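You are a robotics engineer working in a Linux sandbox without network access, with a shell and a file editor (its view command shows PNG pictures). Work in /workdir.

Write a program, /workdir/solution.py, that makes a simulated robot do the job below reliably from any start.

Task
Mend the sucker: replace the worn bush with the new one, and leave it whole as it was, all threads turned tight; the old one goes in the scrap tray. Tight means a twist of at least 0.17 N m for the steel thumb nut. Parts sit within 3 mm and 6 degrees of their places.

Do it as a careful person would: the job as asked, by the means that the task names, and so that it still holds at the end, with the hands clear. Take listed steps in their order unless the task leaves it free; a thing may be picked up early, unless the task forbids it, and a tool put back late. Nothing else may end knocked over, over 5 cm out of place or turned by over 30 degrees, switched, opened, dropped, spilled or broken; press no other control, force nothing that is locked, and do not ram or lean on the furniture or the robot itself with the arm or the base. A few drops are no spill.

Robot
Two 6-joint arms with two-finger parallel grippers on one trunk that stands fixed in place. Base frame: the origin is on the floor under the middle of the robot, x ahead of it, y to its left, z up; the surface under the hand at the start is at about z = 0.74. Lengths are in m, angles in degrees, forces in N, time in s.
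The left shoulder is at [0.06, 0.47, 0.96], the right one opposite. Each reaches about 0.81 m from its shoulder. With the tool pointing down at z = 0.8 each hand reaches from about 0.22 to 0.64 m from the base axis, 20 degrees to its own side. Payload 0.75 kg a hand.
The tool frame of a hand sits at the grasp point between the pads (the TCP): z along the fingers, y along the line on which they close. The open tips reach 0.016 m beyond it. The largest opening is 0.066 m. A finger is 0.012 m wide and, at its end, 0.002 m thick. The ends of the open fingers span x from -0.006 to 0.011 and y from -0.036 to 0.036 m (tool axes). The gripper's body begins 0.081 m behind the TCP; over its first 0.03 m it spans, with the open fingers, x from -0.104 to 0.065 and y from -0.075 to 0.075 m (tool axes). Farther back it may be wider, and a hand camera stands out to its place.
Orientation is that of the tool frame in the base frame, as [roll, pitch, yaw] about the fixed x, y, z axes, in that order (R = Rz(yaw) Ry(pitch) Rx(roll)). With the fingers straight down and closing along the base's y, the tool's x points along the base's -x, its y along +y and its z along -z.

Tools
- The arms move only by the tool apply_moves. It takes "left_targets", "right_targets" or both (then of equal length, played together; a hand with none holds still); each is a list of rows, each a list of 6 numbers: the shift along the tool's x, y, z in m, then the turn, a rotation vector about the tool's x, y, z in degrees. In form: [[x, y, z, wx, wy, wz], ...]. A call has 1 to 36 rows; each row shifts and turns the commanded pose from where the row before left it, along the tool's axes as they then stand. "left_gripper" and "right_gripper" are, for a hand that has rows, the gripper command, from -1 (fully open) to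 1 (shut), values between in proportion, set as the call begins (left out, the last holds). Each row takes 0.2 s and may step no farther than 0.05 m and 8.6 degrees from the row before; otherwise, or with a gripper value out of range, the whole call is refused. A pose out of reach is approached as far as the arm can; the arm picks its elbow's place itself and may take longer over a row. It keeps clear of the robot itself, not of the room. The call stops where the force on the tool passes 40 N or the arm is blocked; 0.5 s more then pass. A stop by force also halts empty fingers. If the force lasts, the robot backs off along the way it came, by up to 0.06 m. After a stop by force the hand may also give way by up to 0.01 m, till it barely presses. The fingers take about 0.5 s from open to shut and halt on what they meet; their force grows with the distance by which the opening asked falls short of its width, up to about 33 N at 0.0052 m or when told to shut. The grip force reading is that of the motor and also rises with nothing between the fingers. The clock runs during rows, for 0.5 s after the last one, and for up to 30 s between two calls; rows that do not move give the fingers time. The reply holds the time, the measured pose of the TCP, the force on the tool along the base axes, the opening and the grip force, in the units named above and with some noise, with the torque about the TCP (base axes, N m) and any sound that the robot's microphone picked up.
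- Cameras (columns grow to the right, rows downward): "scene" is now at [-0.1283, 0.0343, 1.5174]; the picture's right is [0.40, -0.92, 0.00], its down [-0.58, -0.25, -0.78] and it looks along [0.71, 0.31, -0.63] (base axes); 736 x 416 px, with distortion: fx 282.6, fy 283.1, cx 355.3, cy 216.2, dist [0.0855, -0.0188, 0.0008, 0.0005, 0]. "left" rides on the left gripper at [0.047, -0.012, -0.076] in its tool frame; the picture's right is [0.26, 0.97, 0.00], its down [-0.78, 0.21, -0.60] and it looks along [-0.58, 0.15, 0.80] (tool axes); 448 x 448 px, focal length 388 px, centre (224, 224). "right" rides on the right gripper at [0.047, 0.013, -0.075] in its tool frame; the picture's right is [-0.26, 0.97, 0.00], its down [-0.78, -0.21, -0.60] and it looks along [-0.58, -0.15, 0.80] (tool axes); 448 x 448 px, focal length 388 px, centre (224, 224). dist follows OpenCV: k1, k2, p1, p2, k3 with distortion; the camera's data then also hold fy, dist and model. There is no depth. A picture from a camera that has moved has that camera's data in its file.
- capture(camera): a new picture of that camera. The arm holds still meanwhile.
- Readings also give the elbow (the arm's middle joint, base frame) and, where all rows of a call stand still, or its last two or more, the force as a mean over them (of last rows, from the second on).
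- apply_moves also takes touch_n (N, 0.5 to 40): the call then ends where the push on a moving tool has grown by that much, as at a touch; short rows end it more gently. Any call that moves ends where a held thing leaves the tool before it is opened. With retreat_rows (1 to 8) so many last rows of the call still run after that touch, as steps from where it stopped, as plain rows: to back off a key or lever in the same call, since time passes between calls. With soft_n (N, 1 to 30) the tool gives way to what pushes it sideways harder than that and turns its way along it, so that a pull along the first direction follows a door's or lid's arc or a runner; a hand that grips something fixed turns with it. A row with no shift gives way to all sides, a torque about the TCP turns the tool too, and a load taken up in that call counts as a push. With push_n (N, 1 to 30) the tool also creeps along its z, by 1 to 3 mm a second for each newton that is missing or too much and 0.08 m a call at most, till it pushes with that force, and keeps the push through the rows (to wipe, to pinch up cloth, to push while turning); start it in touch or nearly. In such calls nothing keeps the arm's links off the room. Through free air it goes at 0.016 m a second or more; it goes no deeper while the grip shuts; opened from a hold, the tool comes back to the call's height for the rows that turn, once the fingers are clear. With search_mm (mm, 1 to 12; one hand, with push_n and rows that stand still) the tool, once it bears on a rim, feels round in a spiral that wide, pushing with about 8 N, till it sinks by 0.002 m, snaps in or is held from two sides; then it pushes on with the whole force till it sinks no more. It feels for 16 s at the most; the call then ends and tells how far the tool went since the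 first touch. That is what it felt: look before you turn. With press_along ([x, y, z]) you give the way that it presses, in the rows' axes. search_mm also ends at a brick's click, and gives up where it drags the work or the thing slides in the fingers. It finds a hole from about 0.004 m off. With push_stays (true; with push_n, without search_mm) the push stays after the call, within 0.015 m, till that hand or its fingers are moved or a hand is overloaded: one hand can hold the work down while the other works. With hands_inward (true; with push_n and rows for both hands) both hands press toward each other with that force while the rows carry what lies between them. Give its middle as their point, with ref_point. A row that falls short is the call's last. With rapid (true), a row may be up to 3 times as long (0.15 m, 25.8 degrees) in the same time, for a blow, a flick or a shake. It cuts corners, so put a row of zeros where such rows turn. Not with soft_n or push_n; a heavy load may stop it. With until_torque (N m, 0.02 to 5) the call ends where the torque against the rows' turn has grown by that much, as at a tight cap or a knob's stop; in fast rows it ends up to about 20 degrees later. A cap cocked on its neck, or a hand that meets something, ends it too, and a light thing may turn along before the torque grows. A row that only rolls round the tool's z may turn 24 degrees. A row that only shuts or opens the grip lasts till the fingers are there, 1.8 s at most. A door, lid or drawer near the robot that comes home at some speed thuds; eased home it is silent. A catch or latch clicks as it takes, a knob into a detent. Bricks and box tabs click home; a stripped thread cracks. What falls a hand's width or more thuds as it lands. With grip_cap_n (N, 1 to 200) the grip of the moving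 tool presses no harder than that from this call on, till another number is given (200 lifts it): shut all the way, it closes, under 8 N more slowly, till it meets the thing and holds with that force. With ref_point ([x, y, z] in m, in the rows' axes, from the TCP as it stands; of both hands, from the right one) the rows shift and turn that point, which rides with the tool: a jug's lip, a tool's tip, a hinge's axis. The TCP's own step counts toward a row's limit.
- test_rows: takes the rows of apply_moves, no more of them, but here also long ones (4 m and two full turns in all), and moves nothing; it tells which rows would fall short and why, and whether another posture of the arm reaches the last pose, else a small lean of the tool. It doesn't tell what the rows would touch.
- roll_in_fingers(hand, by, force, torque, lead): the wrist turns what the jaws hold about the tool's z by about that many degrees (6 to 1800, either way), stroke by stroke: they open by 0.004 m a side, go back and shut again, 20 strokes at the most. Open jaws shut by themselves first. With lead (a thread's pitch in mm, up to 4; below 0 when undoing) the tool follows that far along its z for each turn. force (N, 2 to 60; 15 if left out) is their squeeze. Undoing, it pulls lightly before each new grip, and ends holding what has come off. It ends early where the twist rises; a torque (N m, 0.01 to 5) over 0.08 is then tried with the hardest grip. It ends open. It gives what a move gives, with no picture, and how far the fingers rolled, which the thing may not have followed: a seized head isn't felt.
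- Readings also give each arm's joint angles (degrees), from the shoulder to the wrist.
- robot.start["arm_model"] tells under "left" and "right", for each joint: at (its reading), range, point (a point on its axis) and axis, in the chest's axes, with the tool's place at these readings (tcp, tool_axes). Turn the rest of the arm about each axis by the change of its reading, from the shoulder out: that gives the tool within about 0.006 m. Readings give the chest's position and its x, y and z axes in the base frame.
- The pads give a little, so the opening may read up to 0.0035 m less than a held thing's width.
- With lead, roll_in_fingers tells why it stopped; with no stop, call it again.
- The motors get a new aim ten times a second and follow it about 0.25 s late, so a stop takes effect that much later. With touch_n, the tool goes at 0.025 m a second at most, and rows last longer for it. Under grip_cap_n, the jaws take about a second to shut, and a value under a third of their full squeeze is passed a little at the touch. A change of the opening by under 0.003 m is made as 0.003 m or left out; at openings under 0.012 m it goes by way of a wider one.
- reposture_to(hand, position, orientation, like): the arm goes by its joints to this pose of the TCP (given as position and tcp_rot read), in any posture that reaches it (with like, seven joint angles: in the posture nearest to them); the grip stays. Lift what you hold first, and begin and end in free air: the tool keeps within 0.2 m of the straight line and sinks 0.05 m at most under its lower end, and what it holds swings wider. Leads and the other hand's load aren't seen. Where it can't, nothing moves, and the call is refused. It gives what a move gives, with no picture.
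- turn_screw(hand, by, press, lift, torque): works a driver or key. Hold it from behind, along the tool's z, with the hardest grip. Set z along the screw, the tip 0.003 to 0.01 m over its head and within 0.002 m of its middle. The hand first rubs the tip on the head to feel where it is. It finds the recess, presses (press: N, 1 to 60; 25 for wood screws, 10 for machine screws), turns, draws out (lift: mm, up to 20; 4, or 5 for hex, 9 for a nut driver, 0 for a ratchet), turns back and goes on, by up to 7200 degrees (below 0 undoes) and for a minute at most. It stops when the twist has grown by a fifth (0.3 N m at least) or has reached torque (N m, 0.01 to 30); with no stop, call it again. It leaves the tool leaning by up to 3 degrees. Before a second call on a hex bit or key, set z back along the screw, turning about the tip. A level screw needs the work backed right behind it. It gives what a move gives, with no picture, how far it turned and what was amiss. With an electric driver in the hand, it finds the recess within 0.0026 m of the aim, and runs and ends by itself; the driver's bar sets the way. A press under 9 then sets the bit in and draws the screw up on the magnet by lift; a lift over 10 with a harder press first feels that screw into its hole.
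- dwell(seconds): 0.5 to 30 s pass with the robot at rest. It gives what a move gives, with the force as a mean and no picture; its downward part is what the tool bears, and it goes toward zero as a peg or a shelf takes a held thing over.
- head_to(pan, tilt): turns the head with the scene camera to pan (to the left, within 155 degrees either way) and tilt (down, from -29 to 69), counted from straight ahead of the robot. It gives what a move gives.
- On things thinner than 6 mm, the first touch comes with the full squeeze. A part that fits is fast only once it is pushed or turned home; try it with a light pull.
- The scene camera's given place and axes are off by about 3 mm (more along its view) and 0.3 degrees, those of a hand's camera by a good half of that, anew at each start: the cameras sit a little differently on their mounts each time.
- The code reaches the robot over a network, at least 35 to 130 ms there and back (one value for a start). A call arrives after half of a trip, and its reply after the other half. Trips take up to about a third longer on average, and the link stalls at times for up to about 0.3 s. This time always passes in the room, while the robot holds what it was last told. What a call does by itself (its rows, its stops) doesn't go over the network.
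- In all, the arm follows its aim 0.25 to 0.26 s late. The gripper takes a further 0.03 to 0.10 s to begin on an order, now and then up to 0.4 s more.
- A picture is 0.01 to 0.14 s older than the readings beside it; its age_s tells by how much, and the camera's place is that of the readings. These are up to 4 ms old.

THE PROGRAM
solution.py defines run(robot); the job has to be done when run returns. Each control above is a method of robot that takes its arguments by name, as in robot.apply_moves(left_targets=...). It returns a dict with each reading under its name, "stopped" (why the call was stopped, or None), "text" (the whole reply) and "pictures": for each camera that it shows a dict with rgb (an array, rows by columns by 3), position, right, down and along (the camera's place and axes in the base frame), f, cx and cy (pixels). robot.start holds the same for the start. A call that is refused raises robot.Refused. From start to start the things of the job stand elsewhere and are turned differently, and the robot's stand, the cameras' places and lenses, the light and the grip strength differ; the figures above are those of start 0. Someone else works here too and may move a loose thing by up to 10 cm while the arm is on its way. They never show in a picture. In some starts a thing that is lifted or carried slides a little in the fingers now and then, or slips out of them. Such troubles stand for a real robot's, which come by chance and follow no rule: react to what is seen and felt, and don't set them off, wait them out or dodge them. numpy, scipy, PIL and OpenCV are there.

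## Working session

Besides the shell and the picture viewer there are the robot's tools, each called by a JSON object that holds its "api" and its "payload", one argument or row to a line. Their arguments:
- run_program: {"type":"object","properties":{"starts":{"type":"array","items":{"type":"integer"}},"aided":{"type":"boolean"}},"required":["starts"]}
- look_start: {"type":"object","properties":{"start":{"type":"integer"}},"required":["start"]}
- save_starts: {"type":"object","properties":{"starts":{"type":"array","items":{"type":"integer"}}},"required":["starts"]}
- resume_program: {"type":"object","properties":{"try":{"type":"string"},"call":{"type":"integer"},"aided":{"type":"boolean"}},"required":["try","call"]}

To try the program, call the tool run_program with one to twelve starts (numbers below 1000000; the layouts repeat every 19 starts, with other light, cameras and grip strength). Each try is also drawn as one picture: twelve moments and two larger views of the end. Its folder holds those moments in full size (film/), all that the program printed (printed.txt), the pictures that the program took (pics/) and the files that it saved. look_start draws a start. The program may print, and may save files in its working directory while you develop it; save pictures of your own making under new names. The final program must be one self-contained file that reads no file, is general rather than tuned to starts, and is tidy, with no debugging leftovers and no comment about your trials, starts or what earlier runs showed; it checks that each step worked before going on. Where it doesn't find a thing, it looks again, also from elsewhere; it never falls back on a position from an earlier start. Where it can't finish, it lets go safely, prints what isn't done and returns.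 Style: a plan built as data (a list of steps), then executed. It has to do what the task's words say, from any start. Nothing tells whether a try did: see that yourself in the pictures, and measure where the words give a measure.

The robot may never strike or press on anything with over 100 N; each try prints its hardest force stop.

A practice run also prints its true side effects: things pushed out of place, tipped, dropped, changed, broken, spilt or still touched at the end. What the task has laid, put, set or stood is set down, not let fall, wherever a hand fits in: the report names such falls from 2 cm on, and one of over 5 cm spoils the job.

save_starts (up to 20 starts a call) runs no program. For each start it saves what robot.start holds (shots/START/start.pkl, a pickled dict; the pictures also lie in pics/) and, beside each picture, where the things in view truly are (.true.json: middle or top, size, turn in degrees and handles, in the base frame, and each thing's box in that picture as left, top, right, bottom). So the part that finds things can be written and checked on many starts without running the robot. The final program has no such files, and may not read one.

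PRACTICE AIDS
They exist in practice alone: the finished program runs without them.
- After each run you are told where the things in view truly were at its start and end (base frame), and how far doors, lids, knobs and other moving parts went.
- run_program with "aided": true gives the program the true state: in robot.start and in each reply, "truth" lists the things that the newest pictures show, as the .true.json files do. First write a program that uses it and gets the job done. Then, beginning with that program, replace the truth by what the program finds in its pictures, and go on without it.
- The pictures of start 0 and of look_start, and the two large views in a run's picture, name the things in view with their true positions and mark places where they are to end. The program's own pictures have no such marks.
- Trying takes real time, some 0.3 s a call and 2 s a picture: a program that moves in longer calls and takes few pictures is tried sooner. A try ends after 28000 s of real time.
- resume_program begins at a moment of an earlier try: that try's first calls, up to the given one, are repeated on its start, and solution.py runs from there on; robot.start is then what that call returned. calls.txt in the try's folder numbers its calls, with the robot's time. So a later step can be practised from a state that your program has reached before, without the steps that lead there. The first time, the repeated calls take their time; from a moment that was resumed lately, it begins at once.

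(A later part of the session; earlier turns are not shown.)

```bash
cd /workdir; cat src/p3_arm.py
```

```text
# ---------------------------------------------------------------- the arm

JOINTS = [0, 1, 3, 4, 5, 6]
FULL_OPENING = 66.0
TRAVEL_HEIGHT = TABLE + 170
SINKING_LAG = np.radians([0, 0.2, 0.1, 0, 0, 0])
FRICTION, BACKLASH = 8.5, 24.0
LARGEST_LAG = np.radians([0.7, 11, 8, 1.3, 1.1, 2.5])
DEAD_ZONE = np.radians([0.04, 0.05, 0.08, 0.15, 0.12, 0.3])
BREAKAWAY = np.radians([0.1, 0.7, 0.4, 0.15, 0.3, 0.2])
STIFFNESS = 1000 * np.array([43, 265, 227, 10.6, 37, 8.5])
FREE_READING = {1: -8.5, -1: 5.0}
GEARING = {1: np.array([1, 2.2, 2.2, 1, 1, 1]), -1: np.ones(6)}
FORCE_LIMIT = 38.0
ASTRAY = 25.0
LOCAL_ERROR = spread_of([1.0] * 3, [0.3] * 3)
MOVE_ERROR = spread_of([0.3] * 3, [0.1] * 3)


class Chain:
    """The arm's kinematics, as its motors read."""

    def __init__(self, start, side):
        model = start["arm_model"][side]
        chest = pose(np.array(start["chest axes"]).T, 1000 * np.array(start["chest position"]))
        self.home = np.radians(model["at"])[JOINTS]
        self.points = apply(chest, 1000 * np.array(model["point"])[JOINTS])
        axes = np.array(model["axis"])[JOINTS] @ chest[:3, :3].T
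        self.axes = axes / np.linalg.norm(axes, axis=1)[:, None]
        self.tool = chest @ pose(Rotation.from_matrix(np.array(model["tool_axes"]).T).as_matrix(),
                                 1000 * np.array(model["tcp"]))
        self.shoulder = self.points[1]
        self.wrist = apply(inv(self.tool), self.points[4])
        self.length = np.linalg.norm(self.points[[1, 4]] - self.points[2], axis=1).sum()

    def forward(self, angles):
        """The tool's pose and its Jacobian."""
        frame, axes, points = np.eye(4), [], []
        for axis, point, turn in zip(self.axes, self.points, angles - self.home):
            axes.append(frame[:3, :3] @ axis)
            points.append(apply(frame, point))
            frame = frame @ twist(np.r_[0, 0, 0, axis * turn], point)
        frame = frame @ self.tool
        return frame, np.vstack([np.cross(axes, frame[:3, 3] - points).T, np.transpose(axes)])

    def inverse(self, target, angles):
        scale = np.r_[1, 1, 1, 300, 300, 300]
        for _ in range(40):
            frame, jacobian = self.forward(angles)
            miss, jacobian = gap(target, frame) * scale, jacobian * scale[:, None]
            if np.abs(miss).max() < 0.005:
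                break
            step = np.linalg.solve(jacobian.T @ jacobian + np.eye(6), jacobian.T @ miss)
            angles = angles + step * min(1, 0.3 / np.abs(step).max())
        return angles

    def spare(self, tool):
        """By how much the wrist could go farther out before the arm is stretched."""
        arm = apply(tool, self.wrist) - self.shoulder
        distance = np.linalg.norm(arm)
        bend = max(np.radians(7), np.radians(11.5) - np.arcsin(arm[2] / distance))
        return self.length * np.cos(bend) - distance

    def wrist_bend(self, tool):
        """By about how many degrees the fingers point below or beside the forearm; at zero the wrist flips over."""
        arm = apply(tool, self.wrist) - self.shoulder
        distance = np.linalg.norm(arm)
        slope = np.arcsin(arm[2] / distance) - np.arccos(min(1, distance / self.length))
        forearm = expm(UP * np.arctan2(arm[1], arm[0])) @ expm([0, -slope, 0])
        _, beside, above = tool[:3, 2] @ forearm
        return np.degrees(max(-above, 0.6 * abs(beside) - 0.8 * above))

    def within_reach(self, tool):
        """The pose itself, or the pose drawn in toward the shoulder till the arm reaches it."""
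        inward = (self.shoulder - apply(tool, self.wrist)) * [1, 1, 0]
        for _ in range(4):
            tool = shift(*inward / np.linalg.norm(inward) * max(0, -self.spare(tool))) @ tool
        return tool


class Arm:
    """One arm. Poses given to it and told by it are true ones, as far as its camera has shown.

    The error of its readings is kept in a Kalman filter: an offset of each joint, a misplacement
    of the world about `anchor`, and a rest that holds only near the last picture.
    """

    def __init__(self, robot, side):
        self.robot, self.side = robot, side
        self.chain = Chain(robot.start, side)
        self.sounds = ""
        self.take(robot.start)
        self.command, self.rows = self.read, 0
        self.opening, self.holding = FULL_OPENING, False
        self.anchor, self.last_seen = np.zeros(3), self.read
        self.error = np.zeros(18)
        self.spread = np.diag(np.r_[np.full(6, np.radians(2)), 6, 6, 3, np.radians([0.3, 0.3, 3]),
                                    np.sqrt(np.diag(LOCAL_ERROR))] ** 2)
        self.mount = inv(self.read) @ camera_pose(robot.start["pictures"][side])

    def take(self, reply):
        self.reply = reply
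        self.sounds += str(reply.get("heard") or "")
        turn = Rotation.from_euler("xyz", reply[self.side + "_tcp_rot"], degrees=True)
        self.read = pose(turn.as_matrix(), 1000 * np.array(reply[self.side + "_position"]))
        self.angles = self.chain.inverse(self.read, np.radians(reply[self.side + "_joint angles"])[JOINTS])
        self.width = 1000 * reply[self.side + "_gripper_width"]

    # -- readings and truth

    def nearness(self, read):
        step = gap(read, self.last_seen)
        return np.exp(-(np.linalg.norm(step[:3]) + 150 * np.linalg.norm(step[3:])) / 200)

    def sensitivity(self, read):
        """How the filter's state moves the tool at a read pose."""
        jacobian = self.chain.forward(self.chain.inverse(self.chain.within_reach(read), self.angles))[1]
        world = np.eye(6)
        world[:3, 3:] = -cross_matrix(read[:3, 3] - self.anchor)
        return np.hstack([jacobian, world, self.nearness(read) * np.eye(6)])

    @property
    def tool(self):
        return nudged(self.read, self.sensitivity(self.read) @ self.error)

    def reading_for(self, tool):
        read = tool
        for _ in range(2):
            read = nudged(tool, -self.sensitivity(read) @ self.error)
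        return read

    def doubt(self):
        """Move the filter on to the present pose; gives the covariance of the tool's pose."""
        keep = np.r_[np.ones(12), np.full(6, self.nearness(self.read))]
        self.error, self.spread = self.error * keep, self.spread * np.outer(keep, keep)
        self.spread[12:, 12:] += (1 - keep[-1] ** 2) * LOCAL_ERROR + MOVE_ERROR
        self.last_seen = self.read
        h = self.sensitivity(self.read)
        return h @ self.spread @ h.T

    def learn(self, tool, information):
        """Take in a tool pose that was fitted with the filter's own prediction as its prior."""
        h = self.sensitivity(self.read)
        prior = h @ self.spread @ h.T
        gain = self.spread @ h.T @ np.linalg.inv(prior)
        self.error = self.error + gain @ (gap(tool, self.read) - h @ self.error)
        self.spread = self.spread - gain @ (prior - np.linalg.inv(np.linalg.inv(prior) + information)) @ gain.T

    def shed_world_error(self):
        """Drop the level misplacement of the world; gives the motion that makes up for it."""
        level = self.error[6:12] * [1, 1, 0, 0, 0, 1]
        self.error[6:12] -= level
        return twist(-level, self.anchor)

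    def look(self):
        view = View(self.robot.capture(camera=self.side)["pictures"][self.side])
        view.hide_fingers(inv(self.mount), self.width)
        view.camera = self.tool @ self.mount
        return view

    def find_mount(self):
        """Correct the camera's place on the hand by where it sees the open fingers."""
        view = View(self.robot.capture(camera=self.side)["pictures"][self.side])
        found = view.fit([([finger_outline(self.width)], np.eye(4))], inv(self.mount),
                         spread_of([2, 2, 2], [0.05] * 3), (0, 0, 10), reach=24, swing=True)
        if found.score > 0.6:
            self.mount = inv(found.frame)
        return found.score > 0.6

    # -- moving

    def send(self, commands, opening=None, **options):
        """Play command poses, one a row; an early stop leaves the command where the hand is."""
        while commands:
            rows = []
            for command in commands[:36]:
                step = inv(self.command) @ command
                rows.append([*(step[:3, 3] / 1000).tolist(), *np.degrees(logm(step[:3, :3])).tolist()])
                self.command, self.rows = command, self.rows + 1
            if opening is not None:
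                self.opening = float(np.clip(opening, 0, FULL_OPENING))
                options[self.side + "_gripper"] = 1 - 2 * self.opening / FULL_OPENING
            self.take(self.robot.apply_moves(**{self.side + "_targets": rows}, **options))
            stopped = self.reply["stopped"]
            if stopped or "push_n" in options or "out of reach" in self.reply["text"]:
                self.relax()
            if self.holding and (self.width < 1 or "left the tool" in str(stopped)):
                self.holding = False
                raise Slip("the part has left the fingers")
            if stopped:
                return False
            commands = commands[36:] and self.straight(self.command, commands[36], 30) + commands[37:]
        return True

    def relax(self):
        """Take the strain out of all joints. This also makes the command a known one again."""
        self.command, self.rows = self.chain.within_reach(self.chain.forward(self.angles - self.sag)[0]), 0
        turn = Rotation.from_matrix(self.command[:3, :3]).as_euler("xyz", degrees=True)
        try:
            self.take(self.robot.reposture_to(hand=self.side, position=(self.command[:3, 3] / 1000).tolist(),
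                                              orientation=turn.tolist(), like=self.reply[self.side + "_joint angles"]))
        except self.robot.Refused:
            self.command = self.read

    def refresh(self):
        """Keep the small errors of many rows from adding up in the command."""
        if self.rows > 50:
            self.relax()

    def press(self, force, rows=6, **options):
        """Let the arm press straight down by itself."""
        self.send([self.command] * rows, push_n=force, press_along=(-UP @ self.tool[:3, :3]).tolist(), **options)

    def straight(self, start, end, stride):
        step = gap(end, start)
        n = int(np.ceil(max(np.linalg.norm(step[:3]) / stride, np.degrees(np.linalg.norm(step[3:])) / 7, 0.1)))
        return [self.chain.within_reach(nudged(start, step * (k + 1) / n)) for k in range(n)]

    def command_for(self, tool):
        read = self.chain.within_reach(self.reading_for(tool))
        return self.chain.forward(self.chain.inverse(read, self.angles) - SINKING_LAG)[0]

    def move_by(self, x=0.0, y=0.0, z=0.0, stride=10, **options):
        return self.send(self.straight(self.command, shift(x, y, z) @ self.command, stride), **options)

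    def travel(self, tool, height=TRAVEL_HEIGHT, **options):
        """Go up, across above everything, and down to a pose, so that friction always holds the arm back alike."""
        self.refresh()
        end = self.command_for(tool)
        lift = height - (self.tool[2, 3] - self.read[2, 3])
        tops = [shift(z=max(least, lift - c[2, 3])) @ c for c, least in ((self.command, 0), (end, BACKLASH))]
        rows = self.straight(self.command, tops[0], 20)
        tops = [self.chain.within_reach(top) for top in tops]
        a, b = (self.chain.inverse(top, self.angles) for top in tops)
        b[3:] = wrap(b[3:] if b[4] > 0 else b[3:] * [1, -1, 1] + [np.pi, 0, np.pi], 2 * np.pi)
        step = gap(tops[1], tops[0])
        n = 1 + int(max(np.linalg.norm(step[:3]) / 25, np.degrees(np.abs(b - a).max()) / 4,
                        np.degrees(np.linalg.norm(step[3:])) / 5))
        for k in range(1, n + 1):
            row = self.chain.forward(a + (b - a) * k / n)[0]
            rows.append(self.chain.within_reach(shift(z=max(0, lift - row[2, 3])) @ row))
        rows += self.straight(shift(z=tops[1][2, 3] - end[2, 3]) @ end, end, 15)
        if not self.send(rows, **options):
            raise Trouble(f"the {self.side} hand was stopped on its way")

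    def grip(self, opening, rows=3, **options):
        self.send([self.command] * rows, opening, **options)

    def miss(self, tool, point):
        """How far a point that rides with the tool is from where the pose would put it."""
        return apply(tool, point) - apply(self.tool, point)

    def bearing(self, point=PADS):
        """The joint offsets with which the hand pulls a point straight up with one newton."""
        frame, jacobian = self.chain.forward(self.angles)
        return jacobian.T @ np.r_[UP, np.cross(frame[:3, :3] @ point, UP)] / STIFFNESS

    @property
    def sag(self):
        """How far the joints hang behind their aims when their friction bears nothing."""
        reach = np.linalg.norm(self.read[:2, 3] - self.chain.shoulder[:2])
        return np.radians([0, 0.0024 * reach, 0.4, 0, 0, 0])

    def aims(self):
        return self.chain.inverse(self.command, self.angles)

    def effort(self):
        """The upward pull, in newtons, that the shoulder spends on its friction and on the work."""
        return (self.aims() + self.sag - self.angles)[1] / self.bearing()[1]

    def twisting(self):
        """The clockwise twist, in N m, that the wrist spends on its friction and on the work."""
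        by_lag = np.radians(yaw_of(inv(self.read) @ self.command)) * STIFFNESS[5] / 1000
        return (by_lag - self.read[:3, 2] @ self.reply[self.side + "_torque"]) / 2

    def angles_for(self, tool):
        return self.chain.inverse(self.chain.within_reach(self.reading_for(tool)), self.angles)

    def drive(self, aims, rows=1, wait=0, **options):
        """Take the command to these joint angles, after so many rows of standing still."""
        start = self.aims()
        rows = max(rows, int(np.ceil(np.max(np.degrees(np.abs(aims - start)) / [2, 2, 3, 4, 4, 8]))))
        path = [self.chain.forward(start + (aims - start) * (k + 1) / rows)[0] for k in range(rows)]
        return self.send([self.command] * wait + path, **options)

    def roll(self, degrees, rise=0.0, wait=0, **options):
        """Roll the hand; positive is clockwise as seen from above."""
        n = int(np.ceil(abs(degrees) / 23))
        rows = [shift(z=rise * k / n) @ self.command @ yawed(degrees * k / n) for k in range(1, n + 1)]
        return self.send([self.command] * wait + rows, **options)

    def roll_to(self, tool, opening):
        """Set the fingers, then roll to a pose near by, with no strain in the joints."""
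        self.refresh()
        end = self.chain.forward(self.angles_for(tool) - self.sag)[0]
        degrees = yaw_of(inv(self.command) @ end)
        n = int(np.ceil(abs(degrees) / 23))
        rolls = [end @ yawed(degrees * (k / n - 1)) for k in range(1, n + 1)]
        return self.send([self.command] + self.straight(self.command, end @ yawed(-degrees), 5) + rolls, opening)

    def held_back(self, aims):
        """Aims with the weak joints kept near where they are, so that nothing is forced sideways."""
        return np.clip(aims, self.angles - self.sag - LARGEST_LAG, self.angles - self.sag + LARGEST_LAG)

    def settle(self, tool, point=PADS, level=1.8, tries=5):
        """Work a point of the hand onto the upright through its place in a pose.

        The fine work is left to the two wrist joints, each pushed on a little till it slips.
        """
        for _ in range(tries):
            miss = self.miss(tool, point)
            if not level < np.hypot(*miss[:2]) < ASTRAY:
                break
            aims = self.aims()
            if np.hypot(*miss[:2]) > 5:
                need = self.angles_for(shift(z=-miss[2]) @ tool) - self.angles
                way = np.sign(need) * (np.abs(need) > 2 * DEAD_ZONE)
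                aims += 0.7 * need + way * np.maximum(0, BREAKAWAY - way * (aims + self.sag - self.angles))
            else:
                jacobian = self.chain.forward(self.angles)[1][:2, 3:5]
                need = np.linalg.solve(jacobian, miss[:2])
                wanted = np.abs(need) * np.linalg.norm(jacobian, axis=0) > 0.65 * level
                aims[3:5] += wanted * np.sign(need) * np.maximum(0.7 * np.abs(need), np.radians(0.12))
            self.drive(self.held_back(aims))

    def creep(self, tool, point=PADS, force=5.0, stride=3.0, wiggle=0.0, near=0.6):
        """Work straight up or down to a pose with at most this force beyond the arm's friction.

        Gives the distance that is left. A wiggle of the wrist keeps a sliding part from jamming.
        """
        self.refresh()
        way = 1 if self.miss(tool, point)[2] > 0 else -1
        aims = self.aims() + way * max(0, FRICTION - 3.5 - way * self.effort()) * self.bearing(point)
        progress, turned, idle = stride, 0.0, 0
        for _ in range(int(2 * abs(self.miss(tool, point)[2]) / stride + force) + 20):
            left = way * self.miss(tool, point)[2]
            if np.hypot(*self.miss(tool, point)[:2]) > ASTRAY:
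                raise Trouble(f"the {self.side} hand has been forced off its way")
            if left <= near or idle >= 2:
                break
            here = shift(z=-way * left) @ tool
            step = min(stride, 0.5 + 0.7 * left)
            rest = self.angles_for(here)
            ahead = self.angles_for(shift(z=way * step) @ here) - rest
            share = np.clip(progress / step, 0, 1)
            reading = self.reply[self.side + "_ft_force"]
            load = min(way * (FREE_READING[way] - reading[2]), (way * self.effort() - FRICTION - 1.5) / GEARING[way][1])
            room = min(force - load, FORCE_LIMIT - np.linalg.norm(reading))
            astray = rest - self.angles
            astray[5] += turned
            aims += 0.6 * (share if load > 2 else 1) * astray * (np.abs(astray) > DEAD_ZONE)
            push = way * GEARING[way] * min(1.1 * step * (1 - share), room)
            aims = self.held_back(aims) + ahead * share + push * self.bearing(point)
            swing = -np.radians(wiggle) * (np.sign(turned) or 1) - turned
            aims[5], turned = aims[5] + swing, turned + swing
            if not self.drive(aims, 1 + int(step / 3.1)):
                break
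            progress = left - way * self.miss(tool, point)[2]
            idle = idle + 1 if room < 1 and progress < 0.3 else 0
        if turned:
            self.roll(np.degrees(turned))
        return way * self.miss(tool, point)[2]
```

```bash
cd /workdir; ls runs/062_start231 runs/062_start231/film; ls runs/062_start231/pics | wc -l; ls runs/062_start231/pics | sed -n '60,130p' | tr '\n' ' '; grep -n -i "left the tool" runs/062_start231/calls.txt | cut -c1-250; wc -l runs/062_start231/calls.txt; head -5 runs/062_start231/calls.txt | cut -c1-250
```

```text
runs/062_start231:
calls.txt
film
film.png
pics
printed.txt
solution.py

runs/062_start231/film:
00_0s.png
01_28s.png
02_80s.png
03_123s.png
04_173s.png
05_266s.png
06_370s.png
07_568s.png
08_675s.png
09_793s.png
10_981s.png
11_1132s.png
292
252_left.png 328_left.json 328_left.png 330_left.json 330_left.png 339_left.json 339_left.png 342_left.json 342_left.png 344_left.json 344_left.png 461_left.json 461_left.png 463_left.json 463_left.png 465_left.json 465_left.png 499_left.json 499_left.png 502_left.json 502_left.png 511_left.json 511_left.png 513_left.json 513_left.png 515_left.json 515_left.png 537_left.json 537_left.png 539_left.json 539_left.png 541_left.json 541_left.png 544_left.json 544_left.png 547_left.json 547_left.png 549_left.json 549_left.png 551_left.json 551_left.png 554_left.json 554_left.png 556_left.json 556_left.png 558_left.json 558_left.png 560_left.json 560_left.png 563_left.json 563_left.png 566_left.json 566_left.png 568_left.json 568_left.png 570_left.json 570_left.png 573_left.json 573_left.png 575_left.json 575_left.png 577_left.json 577_left.png 579_left.json 579_left.png 582_left.json 582_left.png 585_left.json 585_left.png 587_left.json 587_left.png 728 runs/062_start231/calls.txt
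1 0.8 s reposture_to
2 1.6 s reposture_to
3 1.7 s capture
4 5.3 s apply_moves
5 5.4 s capture
```

```bash
cd /workdir; sed -n 535,640p runs/062_start231/calls.txt | tr '\n' ';'; ls runs/062_start231/pics | grep png | sed -n '60,150p' | tr '\n' ' '; cat mont.py
```

```text
535 752.3 s capture;536 755.4 s apply_moves;537 755.6 s capture;538 758.6 s apply_moves;539 758.7 s capture;540 761.9 s apply_moves;541 762.0 s capture;542 768.4 s apply_moves;543 768.5 s capture;544 770.2 s reposture_to;545 771.4 s apply_moves;546 772.2 s apply_moves;547 777.0 s apply_moves;548 777.2 s capture;549 780.5 s apply_moves;550 780.6 s capture;551 783.6 s apply_moves;552 783.7 s capture;553 787.2 s apply_moves;554 787.3 s capture;555 790.6 s apply_moves;556 790.8 s capture;557 792.7 s reposture_to;558 794.9 s apply_moves;559 795.0 s capture;560 801.3 s apply_moves;561 801.4 s capture;562 806.8 s apply_moves;563 806.9 s capture;564 810.3 s apply_moves;565 810.4 s capture;566 812.1 s reposture_to;567 814.3 s apply_moves;568 814.4 s capture;569 817.6 s apply_moves;570 817.7 s capture;571 820.7 s apply_moves;572 820.9 s capture;573 824.0 s apply_moves;574 824.1 s capture;575 827.2 s apply_moves;576 827.3 s capture;577 830.5 s apply_moves;578 830.6 s capture;579 837.2 s apply_moves;580 837.3 s capture;581 839.0 s reposture_to;582 843.6 s apply_moves;583 843.8 s capture;584 847.0 s apply_moves;585 847.1 s capture;586 853.3 s apply_moves;587 853.4 s capture;588 855.0 s reposture_to;589 856.2 s apply_moves;590 857.0 s apply_moves;591 861.8 s apply_moves;592 861.9 s capture;593 865.1 s apply_moves;594 865.2 s capture;595 868.2 s apply_moves;596 868.4 s capture;597 871.5 s apply_moves;598 871.6 s capture;599 874.6 s apply_moves;600 874.8 s capture;601 876.5 s reposture_to;602 878.5 s apply_moves;603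 878.7 s capture;604 881.8 s apply_moves;605 881.9 s capture;606 885.3 s apply_moves;607 885.4 s capture;608 888.3 s apply_moves;609 888.4 s capture;610 891.5 s apply_moves;611 891.6 s capture;612 898.2 s apply_moves;613 898.4 s capture;614 900.0 s reposture_to;615 904.6 s apply_moves;616 904.8 s capture;617 908.0 s apply_moves;618 908.1 s capture;619 914.3 s apply_moves;620 914.4 s capture;621 919.9 s apply_moves;622 920.0 s capture;623 921.9 s reposture_to;624 924.1 s apply_moves;625 924.2 s capture;626 927.0 s apply_moves;627 927.1 s capture;628 930.3 s apply_moves;629 930.4 s capture;630 932.0 s reposture_to;631 933.2 s apply_moves;632 934.3 s apply_moves;633 936.6 s apply_moves;634 936.7 s capture;635 939.9 s apply_moves;636 940.0 s capture;637 943.0 s apply_moves;638 943.2 s capture;639 946.4 s apply_moves;640 946.5 s capture;575_left.png 577_left.png 579_left.png 582_left.png 585_left.png 587_left.png 589_left.png 591_left.png 593_left.png 598_left.png 600_left.png 602_left.png 604_left.png 606_left.png 610_left.png 612_left.png 614_left.png 616_left.png 619_left.png 621_left.png 623_left.png 625_left.png 627_left.png 629_left.png 632_left.png 635_left.png 637_left.png 639_left.png 644_left.png 646_left.png 648_left.png 650_left.png 652_left.png 655_left.png 658_left.png 660_left.png 662_left.png 664_left.png 666_left.png 669_left.png 671_left.png 673_left.png 675_left.png 678_left.png 680_left.png 683_left.png 688_left.png 690_left.png 692_left.png 694_left.png 696_left.png 698_left.png 700_left.png 703_left.png 705_left.png 707_left.png 710_left.png 713_left.png 715_left.png 717_left.png 719_left.png 721_left.png 723_left.png 726_left.png 728_left.png 730_left.png 735_left.png 738_left.png 740_left.png 742_left.png 745_left.png 747_left.png 749_left.png 751_left.png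 753_left.png 756_left.png 758_left.png 760_left.png 762_left.png 766_left.png 768_left.png 770_left.png 772_left.png 775_left.png 777_left.png 779_left.png 781_left.png # mont.py RUN:START:n ... -> v/a.png
from dl import *
import sys
cache={};ims=[]
for a in sys.argv[1:]:
    r,s,n=a.split(':');k=r+':'+s
    if k not in cache: cache[k]=load(k)
    p=picture(cache[k],int(n));im=p['rgb'][:,:,::-1].copy();im=cv2.resize(im,(448*im.shape[1]//im.shape[0],448))
    cv2.putText(im,a,(4,16),0,0.55,(0,255,0),2);ims.append(im)
while len(ims)%3 and len(ims)>3: ims.append(ims[0]*0)
rows=[np.hstack(ims[k:k+3]) for k in range(0,len(ims),3)]
cv2.imwrite('v/a.png',np.vstack(rows))
```

```bash
cd /workdir; cat > m2.py <<'X'
import sys,cv2,numpy as np
run=sys.argv[1];ims=[]
for n in sys.argv[2:]:
    im=cv2.imread(f'runs/{run}/pics/{int(n):03d}_left.png');cv2.putText(im,n,(4,16),0,0.55,(0,255,0),2);ims.append(im)
while len(ims)%3 and len(ims)>3: ims.append(ims[0]*0)
cv2.imwrite('v/a.png',np.vstack([np.hstack(ims[k:k+3]) for k in range(0,len(ims),3)]))
X
python3 m2.py 062_start231 513 515 537 539 541 544; sed -n 470,536p runs/062_start231/calls.txt | tr '\n' ';'
```

```text
470 623.9 s apply_moves;471 624.8 s apply_moves;472 625.7 s apply_moves;473 626.5 s apply_moves;474 628.5 s apply_moves;475 629.4 s reposture_to;476 630.4 s apply_moves;477 631.4 s apply_moves;478 632.5 s apply_moves;479 633.9 s apply_moves;480 634.8 s reposture_to;481 635.6 s apply_moves;482 636.7 s apply_moves;483 637.7 s apply_moves;484 640.0 s apply_moves;485 640.8 s reposture_to;486 641.6 s reposture_to;487 643.0 s apply_moves;488 646.1 s apply_moves;489 650.5 s apply_moves;490 650.6 s capture;491 655.4 s apply_moves;492 655.5 s capture;493 659.9 s apply_moves;494 660.0 s capture;495 663.2 s reposture_to;496 667.4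 s apply_moves;497 667.5 s capture;498 674.6 s apply_moves;499 674.7 s capture;500 677.9 s apply_moves;501 678.0 s capture;502 681.0 s apply_moves;503 681.1 s capture;504 682.8 s reposture_to;505 684.9 s apply_moves;506 685.0 s capture;507 691.2 s apply_moves;508 691.3 s capture;509 696.7 s apply_moves;510 696.8 s capture;511 700.0 s apply_moves;512 700.1 s capture;513 703.2 s reposture_to;514 707.2 s apply_moves;515 707.4 s capture;516 712.8 s apply_moves;517 712.9 s capture;518 716.2 s apply_moves;519 716.4 s capture;520 723.0 s apply_moves;521 723.1 s capture;522 724.7 s reposture_to;523 729.4 s apply_moves;524 729.5 s capture;525 732.7 s apply_moves;526 732.8 s capture;527 739.2 s apply_moves;528 739.3 s capture;529 744.7 s apply_moves;530 744.9 s capture;531 746.8 s reposture_to;532 749.0 s apply_moves;533 749.2 s capture;534 752.2 s apply_moves;535 752.3 s capture;536 755.4 s apply_moves;
```

View /workdir/v/a.png

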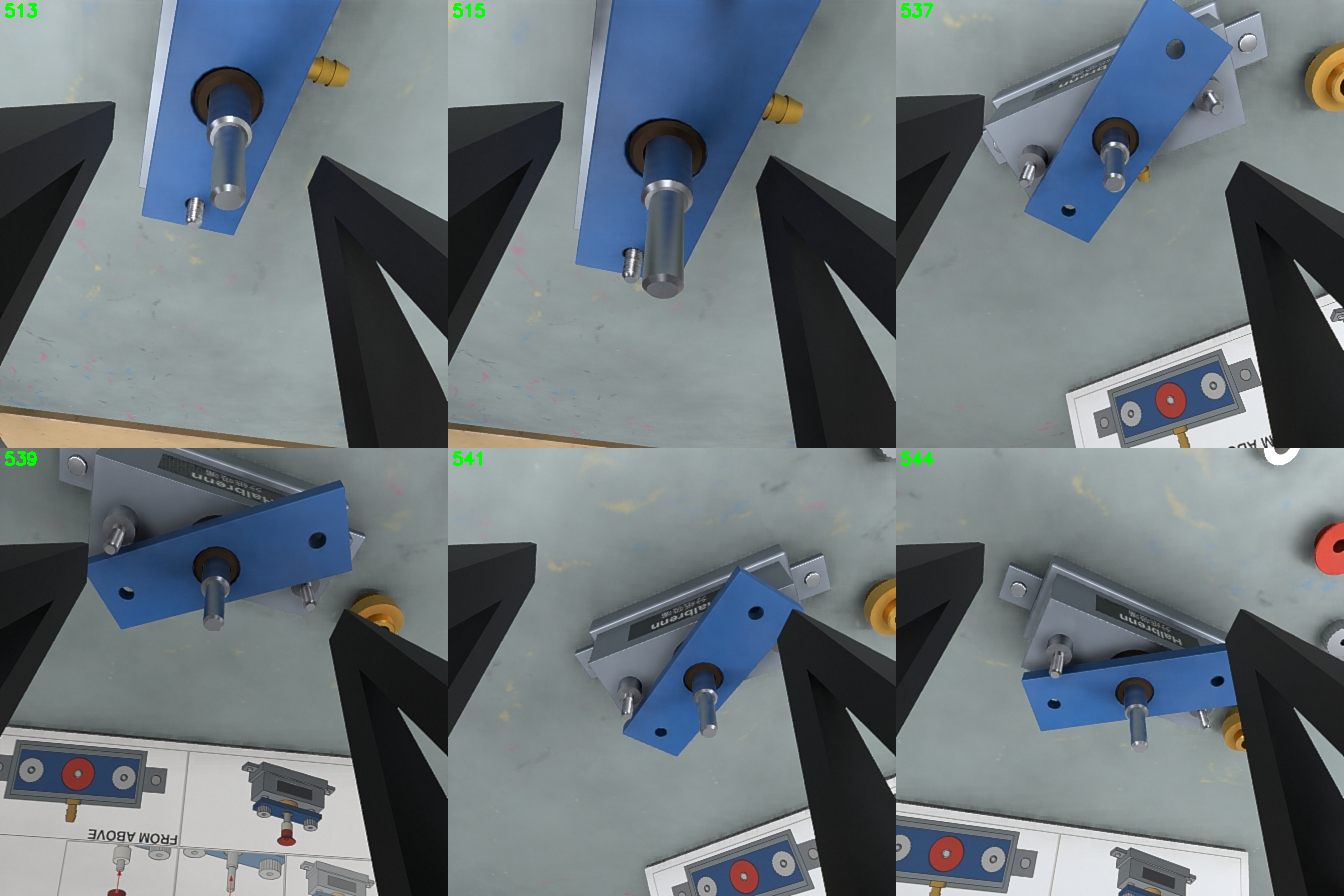

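```bash
cd /workdir; cp -r src src_ctx11; cat ed.py; cat src/p2_vision.py; sed -n 1,110p src/p1_shapes.py
```

```text
def sub(path, old, new, count=1):
    path='src/'+path; s=open(path).read(); assert s.count(old)>=1, (path, old); open(path,'w').write(s.replace(old,new,count))
def cut(path, first, last, new):
    path='src/'+path; s=open(path).read(); a=s.index(first); b=s.index(last,a+1) if last else len(s); open(path,'w').write(s[:a]+new+s[b:])
A,E4,H,J,P,V,S='p3_arm.py','p4_eyes.py','p5_hands.py','p6_job.py','p1b_parts.py','p2_vision.py','p2b_scene.py'

B='p1_shapes.py'

# ---------------------------------------------------------------- fitting shapes to a picture

RAY_STEPS = np.cumsum(np.linspace(0.5, 3.5, 64))
DIRECTIONS = np.arange(12) * np.pi / 12
MARGIN = 80


def camera_pose(picture):
    axes = np.array([picture["right"], picture["down"], picture["along"]]).T
    return pose(Rotation.from_matrix(axes).as_matrix(), 1000 * np.array(picture["position"]))


def balanced(rgb):
    """The picture with its colour cast and a dark exposure made up for."""
    sample = cv2.blur(rgb, (4, 4))[::4, ::4].reshape(-1, 3) + 1.0
    tints = np.log(sample) - np.log(sample).mean(1, keepdims=True)
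    greys = tints[(np.abs(tints).max(1) < 0.3) & (sample.max(1) < 250)]
    cast = np.exp(np.median(greys, axis=0)) if len(greys) else 1
    return np.clip(rgb / cast * np.clip(100 / np.percentile(sample, 80), 1, 6) + 0.5, 0, 255).astype(np.uint8)


class Fit:
    """Where a thing lies in the camera's frame, and how sure that is.

    score is the share of its edges that were found, least the same for the worst direction of edges,
    and cover how well its silhouette matches a patch of its colour.
    """

    def __init__(self, frame, score=0.0, least=0.0, count=0, information=np.zeros((6, 6))):
        self.frame, self.score, self.least, self.count, self.information = frame, score, least, count, information
        self.merit, self.cover = score * np.sqrt(count), 0.0


class View:
    """One picture of a hand camera."""

    def __init__(self, picture):
        self.rgb = balanced(picture["rgb"])
        self.f, self.centre = picture["f"], np.array([picture["cx"], picture["cy"]]) - 0.5
        self.smooth = cv2.GaussianBlur(self.rgb.astype(np.float32), (0, 0), 0.7)
        slopes = np.linalg.norm(cv2.Sobel(self.smooth, cv2.CV_32F, 1, 0), axis=2) / 8 / np.sqrt(3)
        self.faint = max(2.5, 8 * np.percentile(slopes, 30))
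        self.hidden = np.zeros(self.rgb.shape[:2], np.uint8)
        self.camera = camera_pose(picture)
        self.maps, self.anchored = None, False

    def project(self, points):
        return points[..., :2] / points[..., 2:] * self.f + self.centre

    def ground_at(self, pixel, height):
        """The point at a height that shows at a pixel."""
        ray = self.camera[:3, :3] @ np.r_[(pixel - self.centre) / self.f, 1]
        return self.camera[:3, 3] + ray * (height - self.camera[2, 3]) / min(ray[2], -1e-3)

    def ground_points(self, height, step):
        """Points at a height, so many pixels apart, that are near enough to show a part."""
        rows, columns = (range(step // 2, size, step) for size in self.hidden.shape)
        points = [self.ground_at(np.array([x, y]), height) for y in rows for x in columns]
        return [point for point in points if np.linalg.norm(point - self.camera[:3, 3]) < 450]

    def lacks(self, points, colour, solids):
        """Whether many of the visible points (camera frame) have not got a colour."""
        x, y = np.round(self.project(points[self.unblocked(points, solids)])).astype(int).T
        return colour(self.smooth[y, x]).sum() < 0.55 * len(x)

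    def hide_fingers(self, tool, width):
        for side in (-1, 1):
            corners = self.project(apply(tool, finger_corners(width, side))).astype(np.int32)
            cv2.fillConvexPoly(self.hidden, cv2.convexHull(corners), 1)
        self.hidden = cv2.dilate(self.hidden, np.ones((7, 7), np.uint8))

    def unblocked(self, points, solids):
        """Which points (camera frame) are in the picture, with no finger or solid before them."""
        pixels = self.project(points)
        ok = (points[:, 2] > 20) & (pixels > 4).all(1) & (pixels < np.array(self.hidden.shape[::-1]) - 5).all(1)
        ok[ok] = self.hidden[pixels[ok, 1].astype(int), pixels[ok, 0].astype(int)] == 0
        seen = points[ok]
        rays = seen[:, None] * np.maximum(1 - RAY_STEPS / np.linalg.norm(seen, axis=1)[:, None], 0.05)[..., None]
        free = np.ones(len(seen), bool)
        for shapes, frame in solids:
            local = apply(inv(frame), rays)
            for shape in shapes:
                free &= ~shape.inside(local).any(1)
        ok[ok] = free
        return ok

    def edges(self, group, frame, others=()):
        """The visible edges of a group of (shapes, place in the group) that lies at frame."""
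        rows = []
        for shapes, place in group:
            eye = inv(frame @ place)[:3, 3]
            rows.append(moved_edges(place, np.vstack([edge for shape in shapes for edge in shape.edges(eye)])))
        rows = np.vstack(rows)
        solids = [(shapes, frame @ place) for shapes, place in group] + list(others)
        return rows[self.unblocked(apply(frame, rows[:, :3]), solids)]

    def across(self, edges, frame):
        """Edge points in the camera's frame, their pixels, and the unit normals in the picture."""
        points = apply(frame, edges[:, :3])
        pixels = self.project(points)
        along = self.project(points + 0.1 * edges[:, 3:] @ frame[:3, :3].T) - pixels
        along /= np.linalg.norm(along, axis=1)[:, None] + 1e-12
        return points, pixels, np.c_[-along[:, 1], along[:, 0]]

    def steps_across(self, pixels, normals, reach):
        """Offsets along the normals at which the colour steps, and the weight (0 to 1) of each."""
        s = np.arange(-reach - 1.5, reach + 1.6, 0.5)
        profile = 0
        for k in (-1.2, 0, 1.2):
            at = (pixels + k * normals[:, ::-1] * [1, -1])[:, None] + s[:, None] * normals[:, None]
            at = at.astype(np.float32)
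            profile = profile + cv2.remap(self.smooth, at[..., 0], at[..., 1], cv2.INTER_CUBIC,
                                          borderMode=cv2.BORDER_REPLICATE) / 3
        slope = np.linalg.norm(profile[:, 2:] - profile[:, :-2], axis=2) / np.sqrt(3)
        a, b, c = slope[:, :-2], slope[:, 1:-1], slope[:, 2:]
        peak = (b > a) & (b >= c) & (b > self.faint / 2)
        offsets = s[2:-2] + peak * 0.25 * (a - c) / np.minimum(a - 2 * b + c, -1e-6)
        return offsets, peak * b ** 2 / (b ** 2 + self.faint ** 2)

    def refine(self, edges, frame, prior, stiffness, about, scales):
        """Pull the edges onto the picture's, at ever finer scales, against a spring to the prior."""
        for scale in scales:
            points, pixels, normals = self.across(edges, frame)
            offsets, strength = self.steps_across(pixels, normals, max(2, int(2 * scale + 0.5)))
            by_point = np.c_[normals * self.f, -(normals * (pixels - self.centre)).sum(1)] / points[:, 2:]
            by_point = by_point @ frame[:3, :3]
            jacobian = np.c_[by_point, np.cross(edges[:, :3] - about, by_point)]
            moved = inv(prior) @ frame
            stretch = np.r_[apply(moved, about) - about, logm(moved[:3, :3])]
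            step = np.zeros(6)
            for _ in range(4):
                weights = strength * np.exp(-0.5 * ((offsets - (jacobian @ step)[:, None]) / scale) ** 2)
                total = weights.sum(1) + 1e-9
                trust = total / (total + 0.25) / (4 * max(scale, 1.0) ** 2)
                information = jacobian.T @ (jacobian * trust[:, None])
                pull = jacobian.T @ (trust * (weights * offsets).sum(1) / total)
                step = np.linalg.solve(information + stiffness, pull - stiffness @ stretch)
            frame = frame @ twist(step, about)
        found = weights.max(1)
        facing = (normals @ [np.cos(DIRECTIONS), np.sin(DIRECTIONS)]) ** 8 + 1e-6
        return Fit(frame, found.mean(), (found @ facing / facing.sum(0)).min(), len(edges), information)

    def edge_maps(self):
        """Blurred maps of edge strength for twelve directions, with a blank margin."""
        if self.maps is None:
            gx, gy = (cv2.Sobel(self.smooth, cv2.CV_32F, *d) / 8 for d in ((1, 0), (0, 1)))
            power = (gx ** 2 + gy ** 2).mean(2)
            self.maps = []
            for a in DIRECTIONS:
                share = ((gx * np.cos(a) + gy * np.sin(a)) ** 2).mean(2) / (power + 1e-3)
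                strength = (share ** 4 * power / (power + self.faint ** 2) * (self.hidden == 0)).astype(np.float32)
                strength = cv2.GaussianBlur(strength, (0, 0), 2) - cv2.GaussianBlur(strength, (0, 0), 12)
                self.maps.append(np.pad(strength, MARGIN))
        return self.maps

    def best_shift(self, edges, frame, reach):
        """The merit and the size of the shift in the picture that lays the edges best."""
        _, pixels, normals = self.across(edges, frame)
        maps = [edge_map[MARGIN - reach:, MARGIN - reach:] for edge_map in self.edge_maps()]
        bins = np.round(np.arctan2(normals[:, 1], normals[:, 0]) / (np.pi / 12)).astype(int) % 12
        merit = np.zeros((reach + 1, reach + 1))
        for (x, y), k in zip(np.round(pixels).astype(int), bins):
            if 0 <= x < self.hidden.shape[1] and 0 <= y < self.hidden.shape[0]:
                merit += maps[k][y:y + 2 * reach + 1:2, x:x + 2 * reach + 1:2]
        row, column = np.unravel_index(merit.argmax(), merit.shape)
        return merit.max(), 2 * np.array([column, row]) - reach

    def guesses(self, edges, frame, about, reach, swing):
        """Likely poses round frame: nearer, farther, rolled, and shifted by up to reach pixels."""
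        middle = apply(frame, about)
        sight = middle / np.linalg.norm(middle)
        found = []
        for roll in (-4, 0, 4) if swing else (0,):
            for far in (-0.1, -0.05, 0, 0.05, 0.1) if swing else (0,):
                trial = twist(np.r_[middle * far, np.radians(roll) * sight], middle) @ frame
                merit, by = self.best_shift(edges[::1 + len(edges) // 400], trial, reach)
                ray = np.r_[(self.project(middle) + by - self.centre) / self.f, 1]
                found.append((merit, pose(expm(np.cross(sight, ray / np.linalg.norm(ray)))) @ trial))
        return [trial for _, trial in sorted(found, key=lambda pair: -pair[0])[:4]]

    def fit(self, group, prior, spread, about, others=(), reach=0, swing=False):
        """Find a group near its prior pose; spread is that pose's covariance about a point of it."""
        stiffness, about = np.linalg.inv(spread), np.array(about, float)
        edges = self.edges(group, prior, others)
        best = Fit(prior)
        if len(edges) < 20:
            return best
        for frame in [prior] + (self.guesses(edges, prior, about, reach, swing) if reach else []):
            found = Fit(frame)
            for scales in ((5, 4, 3, 2) if swing else (3, 2), (2, 1.5, 1, 1, 0.7, 0.7)):
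                edges = self.edges(group, found.frame, others)
                found = self.refine(edges, found.frame, prior, stiffness, about, scales) \
                    if len(edges) >= 20 else Fit(frame)
            if found.merit > 1.02 * best.merit:
                best = found
        return best


class Patches:
    """The patches of one colour in a view, and how much of the view is open to show them."""

    def __init__(self, view, colour, solids):
        self.view = view
        mask = cv2.morphologyEx(colour(view.smooth).astype(np.uint8), cv2.MORPH_OPEN, np.ones((3, 3), np.uint8))
        for hole in cv2.findContours(mask, cv2.RETR_LIST, cv2.CHAIN_APPROX_SIMPLE)[0]:
            if cv2.contourArea(hole) < 2000:
                cv2.fillPoly(mask, [hole], 1)
        self.mask = (mask > view.hidden).astype(np.float32)
        blocked = self.drawn(sum((self.outlines(*solid) for solid in solids), []), 0, mask.shape)
        self.open = np.maximum(self.mask, 1 - np.maximum(blocked, view.hidden))

    def outlines(self, shapes, frame):
        pieces = [apply(frame, piece) for shape in shapes for piece in shape.pieces()]
        return [self.view.project(piece) for piece in pieces if piece[:, 2].min() > 30]

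    @staticmethod
    def drawn(outlines, corner, size):
        out = np.zeros(size, np.float32)
        for outline in outlines:
            cv2.fillConvexPoly(out, cv2.convexHull((16 * (outline - corner)).astype(np.int32)), 1, shift=4)
        return out

    def near(self, pixel, reach):
        x, y = np.round(pixel).astype(int)
        return self.mask[max(0, y - reach):max(0, y + reach), max(0, x - reach):max(0, x + reach)].sum() > 100

    def cover(self, shapes, frame, reach=0):
        """How well a silhouette matches a patch (0 to 1) at the best shift in the picture, and that shift."""
        outlines = self.outlines(shapes, frame)
        if not outlines:
            return 0.0, np.zeros(2)
        low, high = np.vstack(outlines).min(0).astype(int) - 8, np.vstack(outlines).max(0).astype(int) + 8
        inner = self.drawn(outlines, low, (high - low)[::-1])
        rim = cv2.dilate(inner, np.ones((15, 15), np.uint8)) - inner
        shown, patch = (cv2.warpAffine(image, np.c_[np.eye(2), reach - low], tuple((high - low + 2 * reach).tolist()))
                        for image in (self.open, self.mask))
        hit, area, spill = (cv2.matchTemplate(image, template, cv2.TM_CCORR)
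                            for image, template in ((patch, inner), (shown, inner), (patch, rim)))
        share = hit / (np.maximum(area, 0.4 * inner.sum()) + spill)
        row, column = np.unravel_index(share.argmax(), share.shape)
        return float(share.max()), np.array([column, row]) - reach


def spread_of(shifts, turns):
    return np.diag(np.r_[shifts, np.radians(turns)] ** 2)

"""Mend the sucker: strip it, swap the worn bush for the new one, and build it up again.

Lengths are in mm. The arm's readings are corrected by fitting edge models of the sucker and its
parts to the hand camera's pictures; contact is told by the hand falling behind its command.
"""
import copy
import itertools

import cv2
import numpy as np
from scipy.spatial.transform import Rotation

TABLE = 740.0
UP = np.array([0.0, 0.0, 1.0])
PADS, TIPS = np.array([2.0, 0.0, 12.0]), np.array([2.9, 0.0, 16.0])


class Trouble(Exception):
    """A step could not be done."""


class Slip(Trouble):
    """The part has left the fingers."""


# ---------------------------------------------------------------- poses

def pose(rot=np.eye(3), at=(0, 0, 0)):
    out = np.eye(4)
    out[:3, :3], out[:3, 3] = rot, at
    return out


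def shift(x=0.0, y=0.0, z=0.0):
    return pose(at=(x, y, z))


def expm(vector):
    return cv2.Rodrigues(np.asarray(vector, float))[0]


def logm(rot):
    return Rotation.from_matrix(rot).as_rotvec()


def yawed(degrees, at=(0, 0, 0)):
    return pose(expm(UP * np.radians(degrees)), at)


def yaw_of(frame):
    return np.degrees(np.arctan2(frame[1, 0], frame[0, 0]))


def wrap(degrees, period=360):
    return (degrees + period / 2) % period - period / 2


def inv(frame):
    return pose(frame[:3, :3].T, -frame[:3, :3].T @ frame[:3, 3])


def apply(frame, points):
    return points @ frame[:3, :3].T + frame[:3, 3]


def twist(step, about):
    """The motion by step (shift, rotation vector) about a point."""
    rot = expm(step[3:])
    return pose(rot, about - rot @ about + step[:3])


def nudged(frame, step):
    """The frame moved by step (shift, rotation vector in world axes) about its own origin."""
    return pose(expm(step[3:]) @ frame[:3, :3], frame[:3, 3] + step[:3])


def gap(to, start):
    """The step that takes start to `to`, as nudged uses it."""
    return np.r_[to[:3, 3] - start[:3, 3], logm(to[:3, :3] @ start[:3, :3].T)]


def leaning(lean):
    """Tool axes with the fingers down and leaning by so many degrees toward +x, camera behind."""
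    return expm([0, -np.radians(lean), 0]) @ np.diag([-1.0, 1.0, -1.0])


def cross_matrix(v):
    return np.cross(np.eye(3), v)


# ---------------------------------------------------------------- shapes
# A shape tells which points are inside it, and lists its edges as rows (point, direction).
# Its pieces are the corners of convex bodies that make up its silhouette.

def circle(x, z, radius, step=1.5):
    a = np.linspace(0, 2 * np.pi, max(14, int(2 * np.pi * radius / step)), endpoint=False)
    return np.c_[x + radius * np.cos(a), radius * np.sin(a), 0 * a + z, -np.sin(a), np.cos(a), 0 * a]


def line(a, b, step=2.5):
    a, b = np.array(a, float), np.array(b, float)
    length = np.linalg.norm(b - a)
    n = max(2, int(length / step))
    return np.c_[a + np.outer((np.arange(n) + 0.5) / n, b - a), np.tile((b - a) / length, (n, 1))]


def moved_edges(frame, edges):
    return np.c_[apply(frame, edges[:, :3]), edges[:, 3:] @ frame[:3, :3].T]
```

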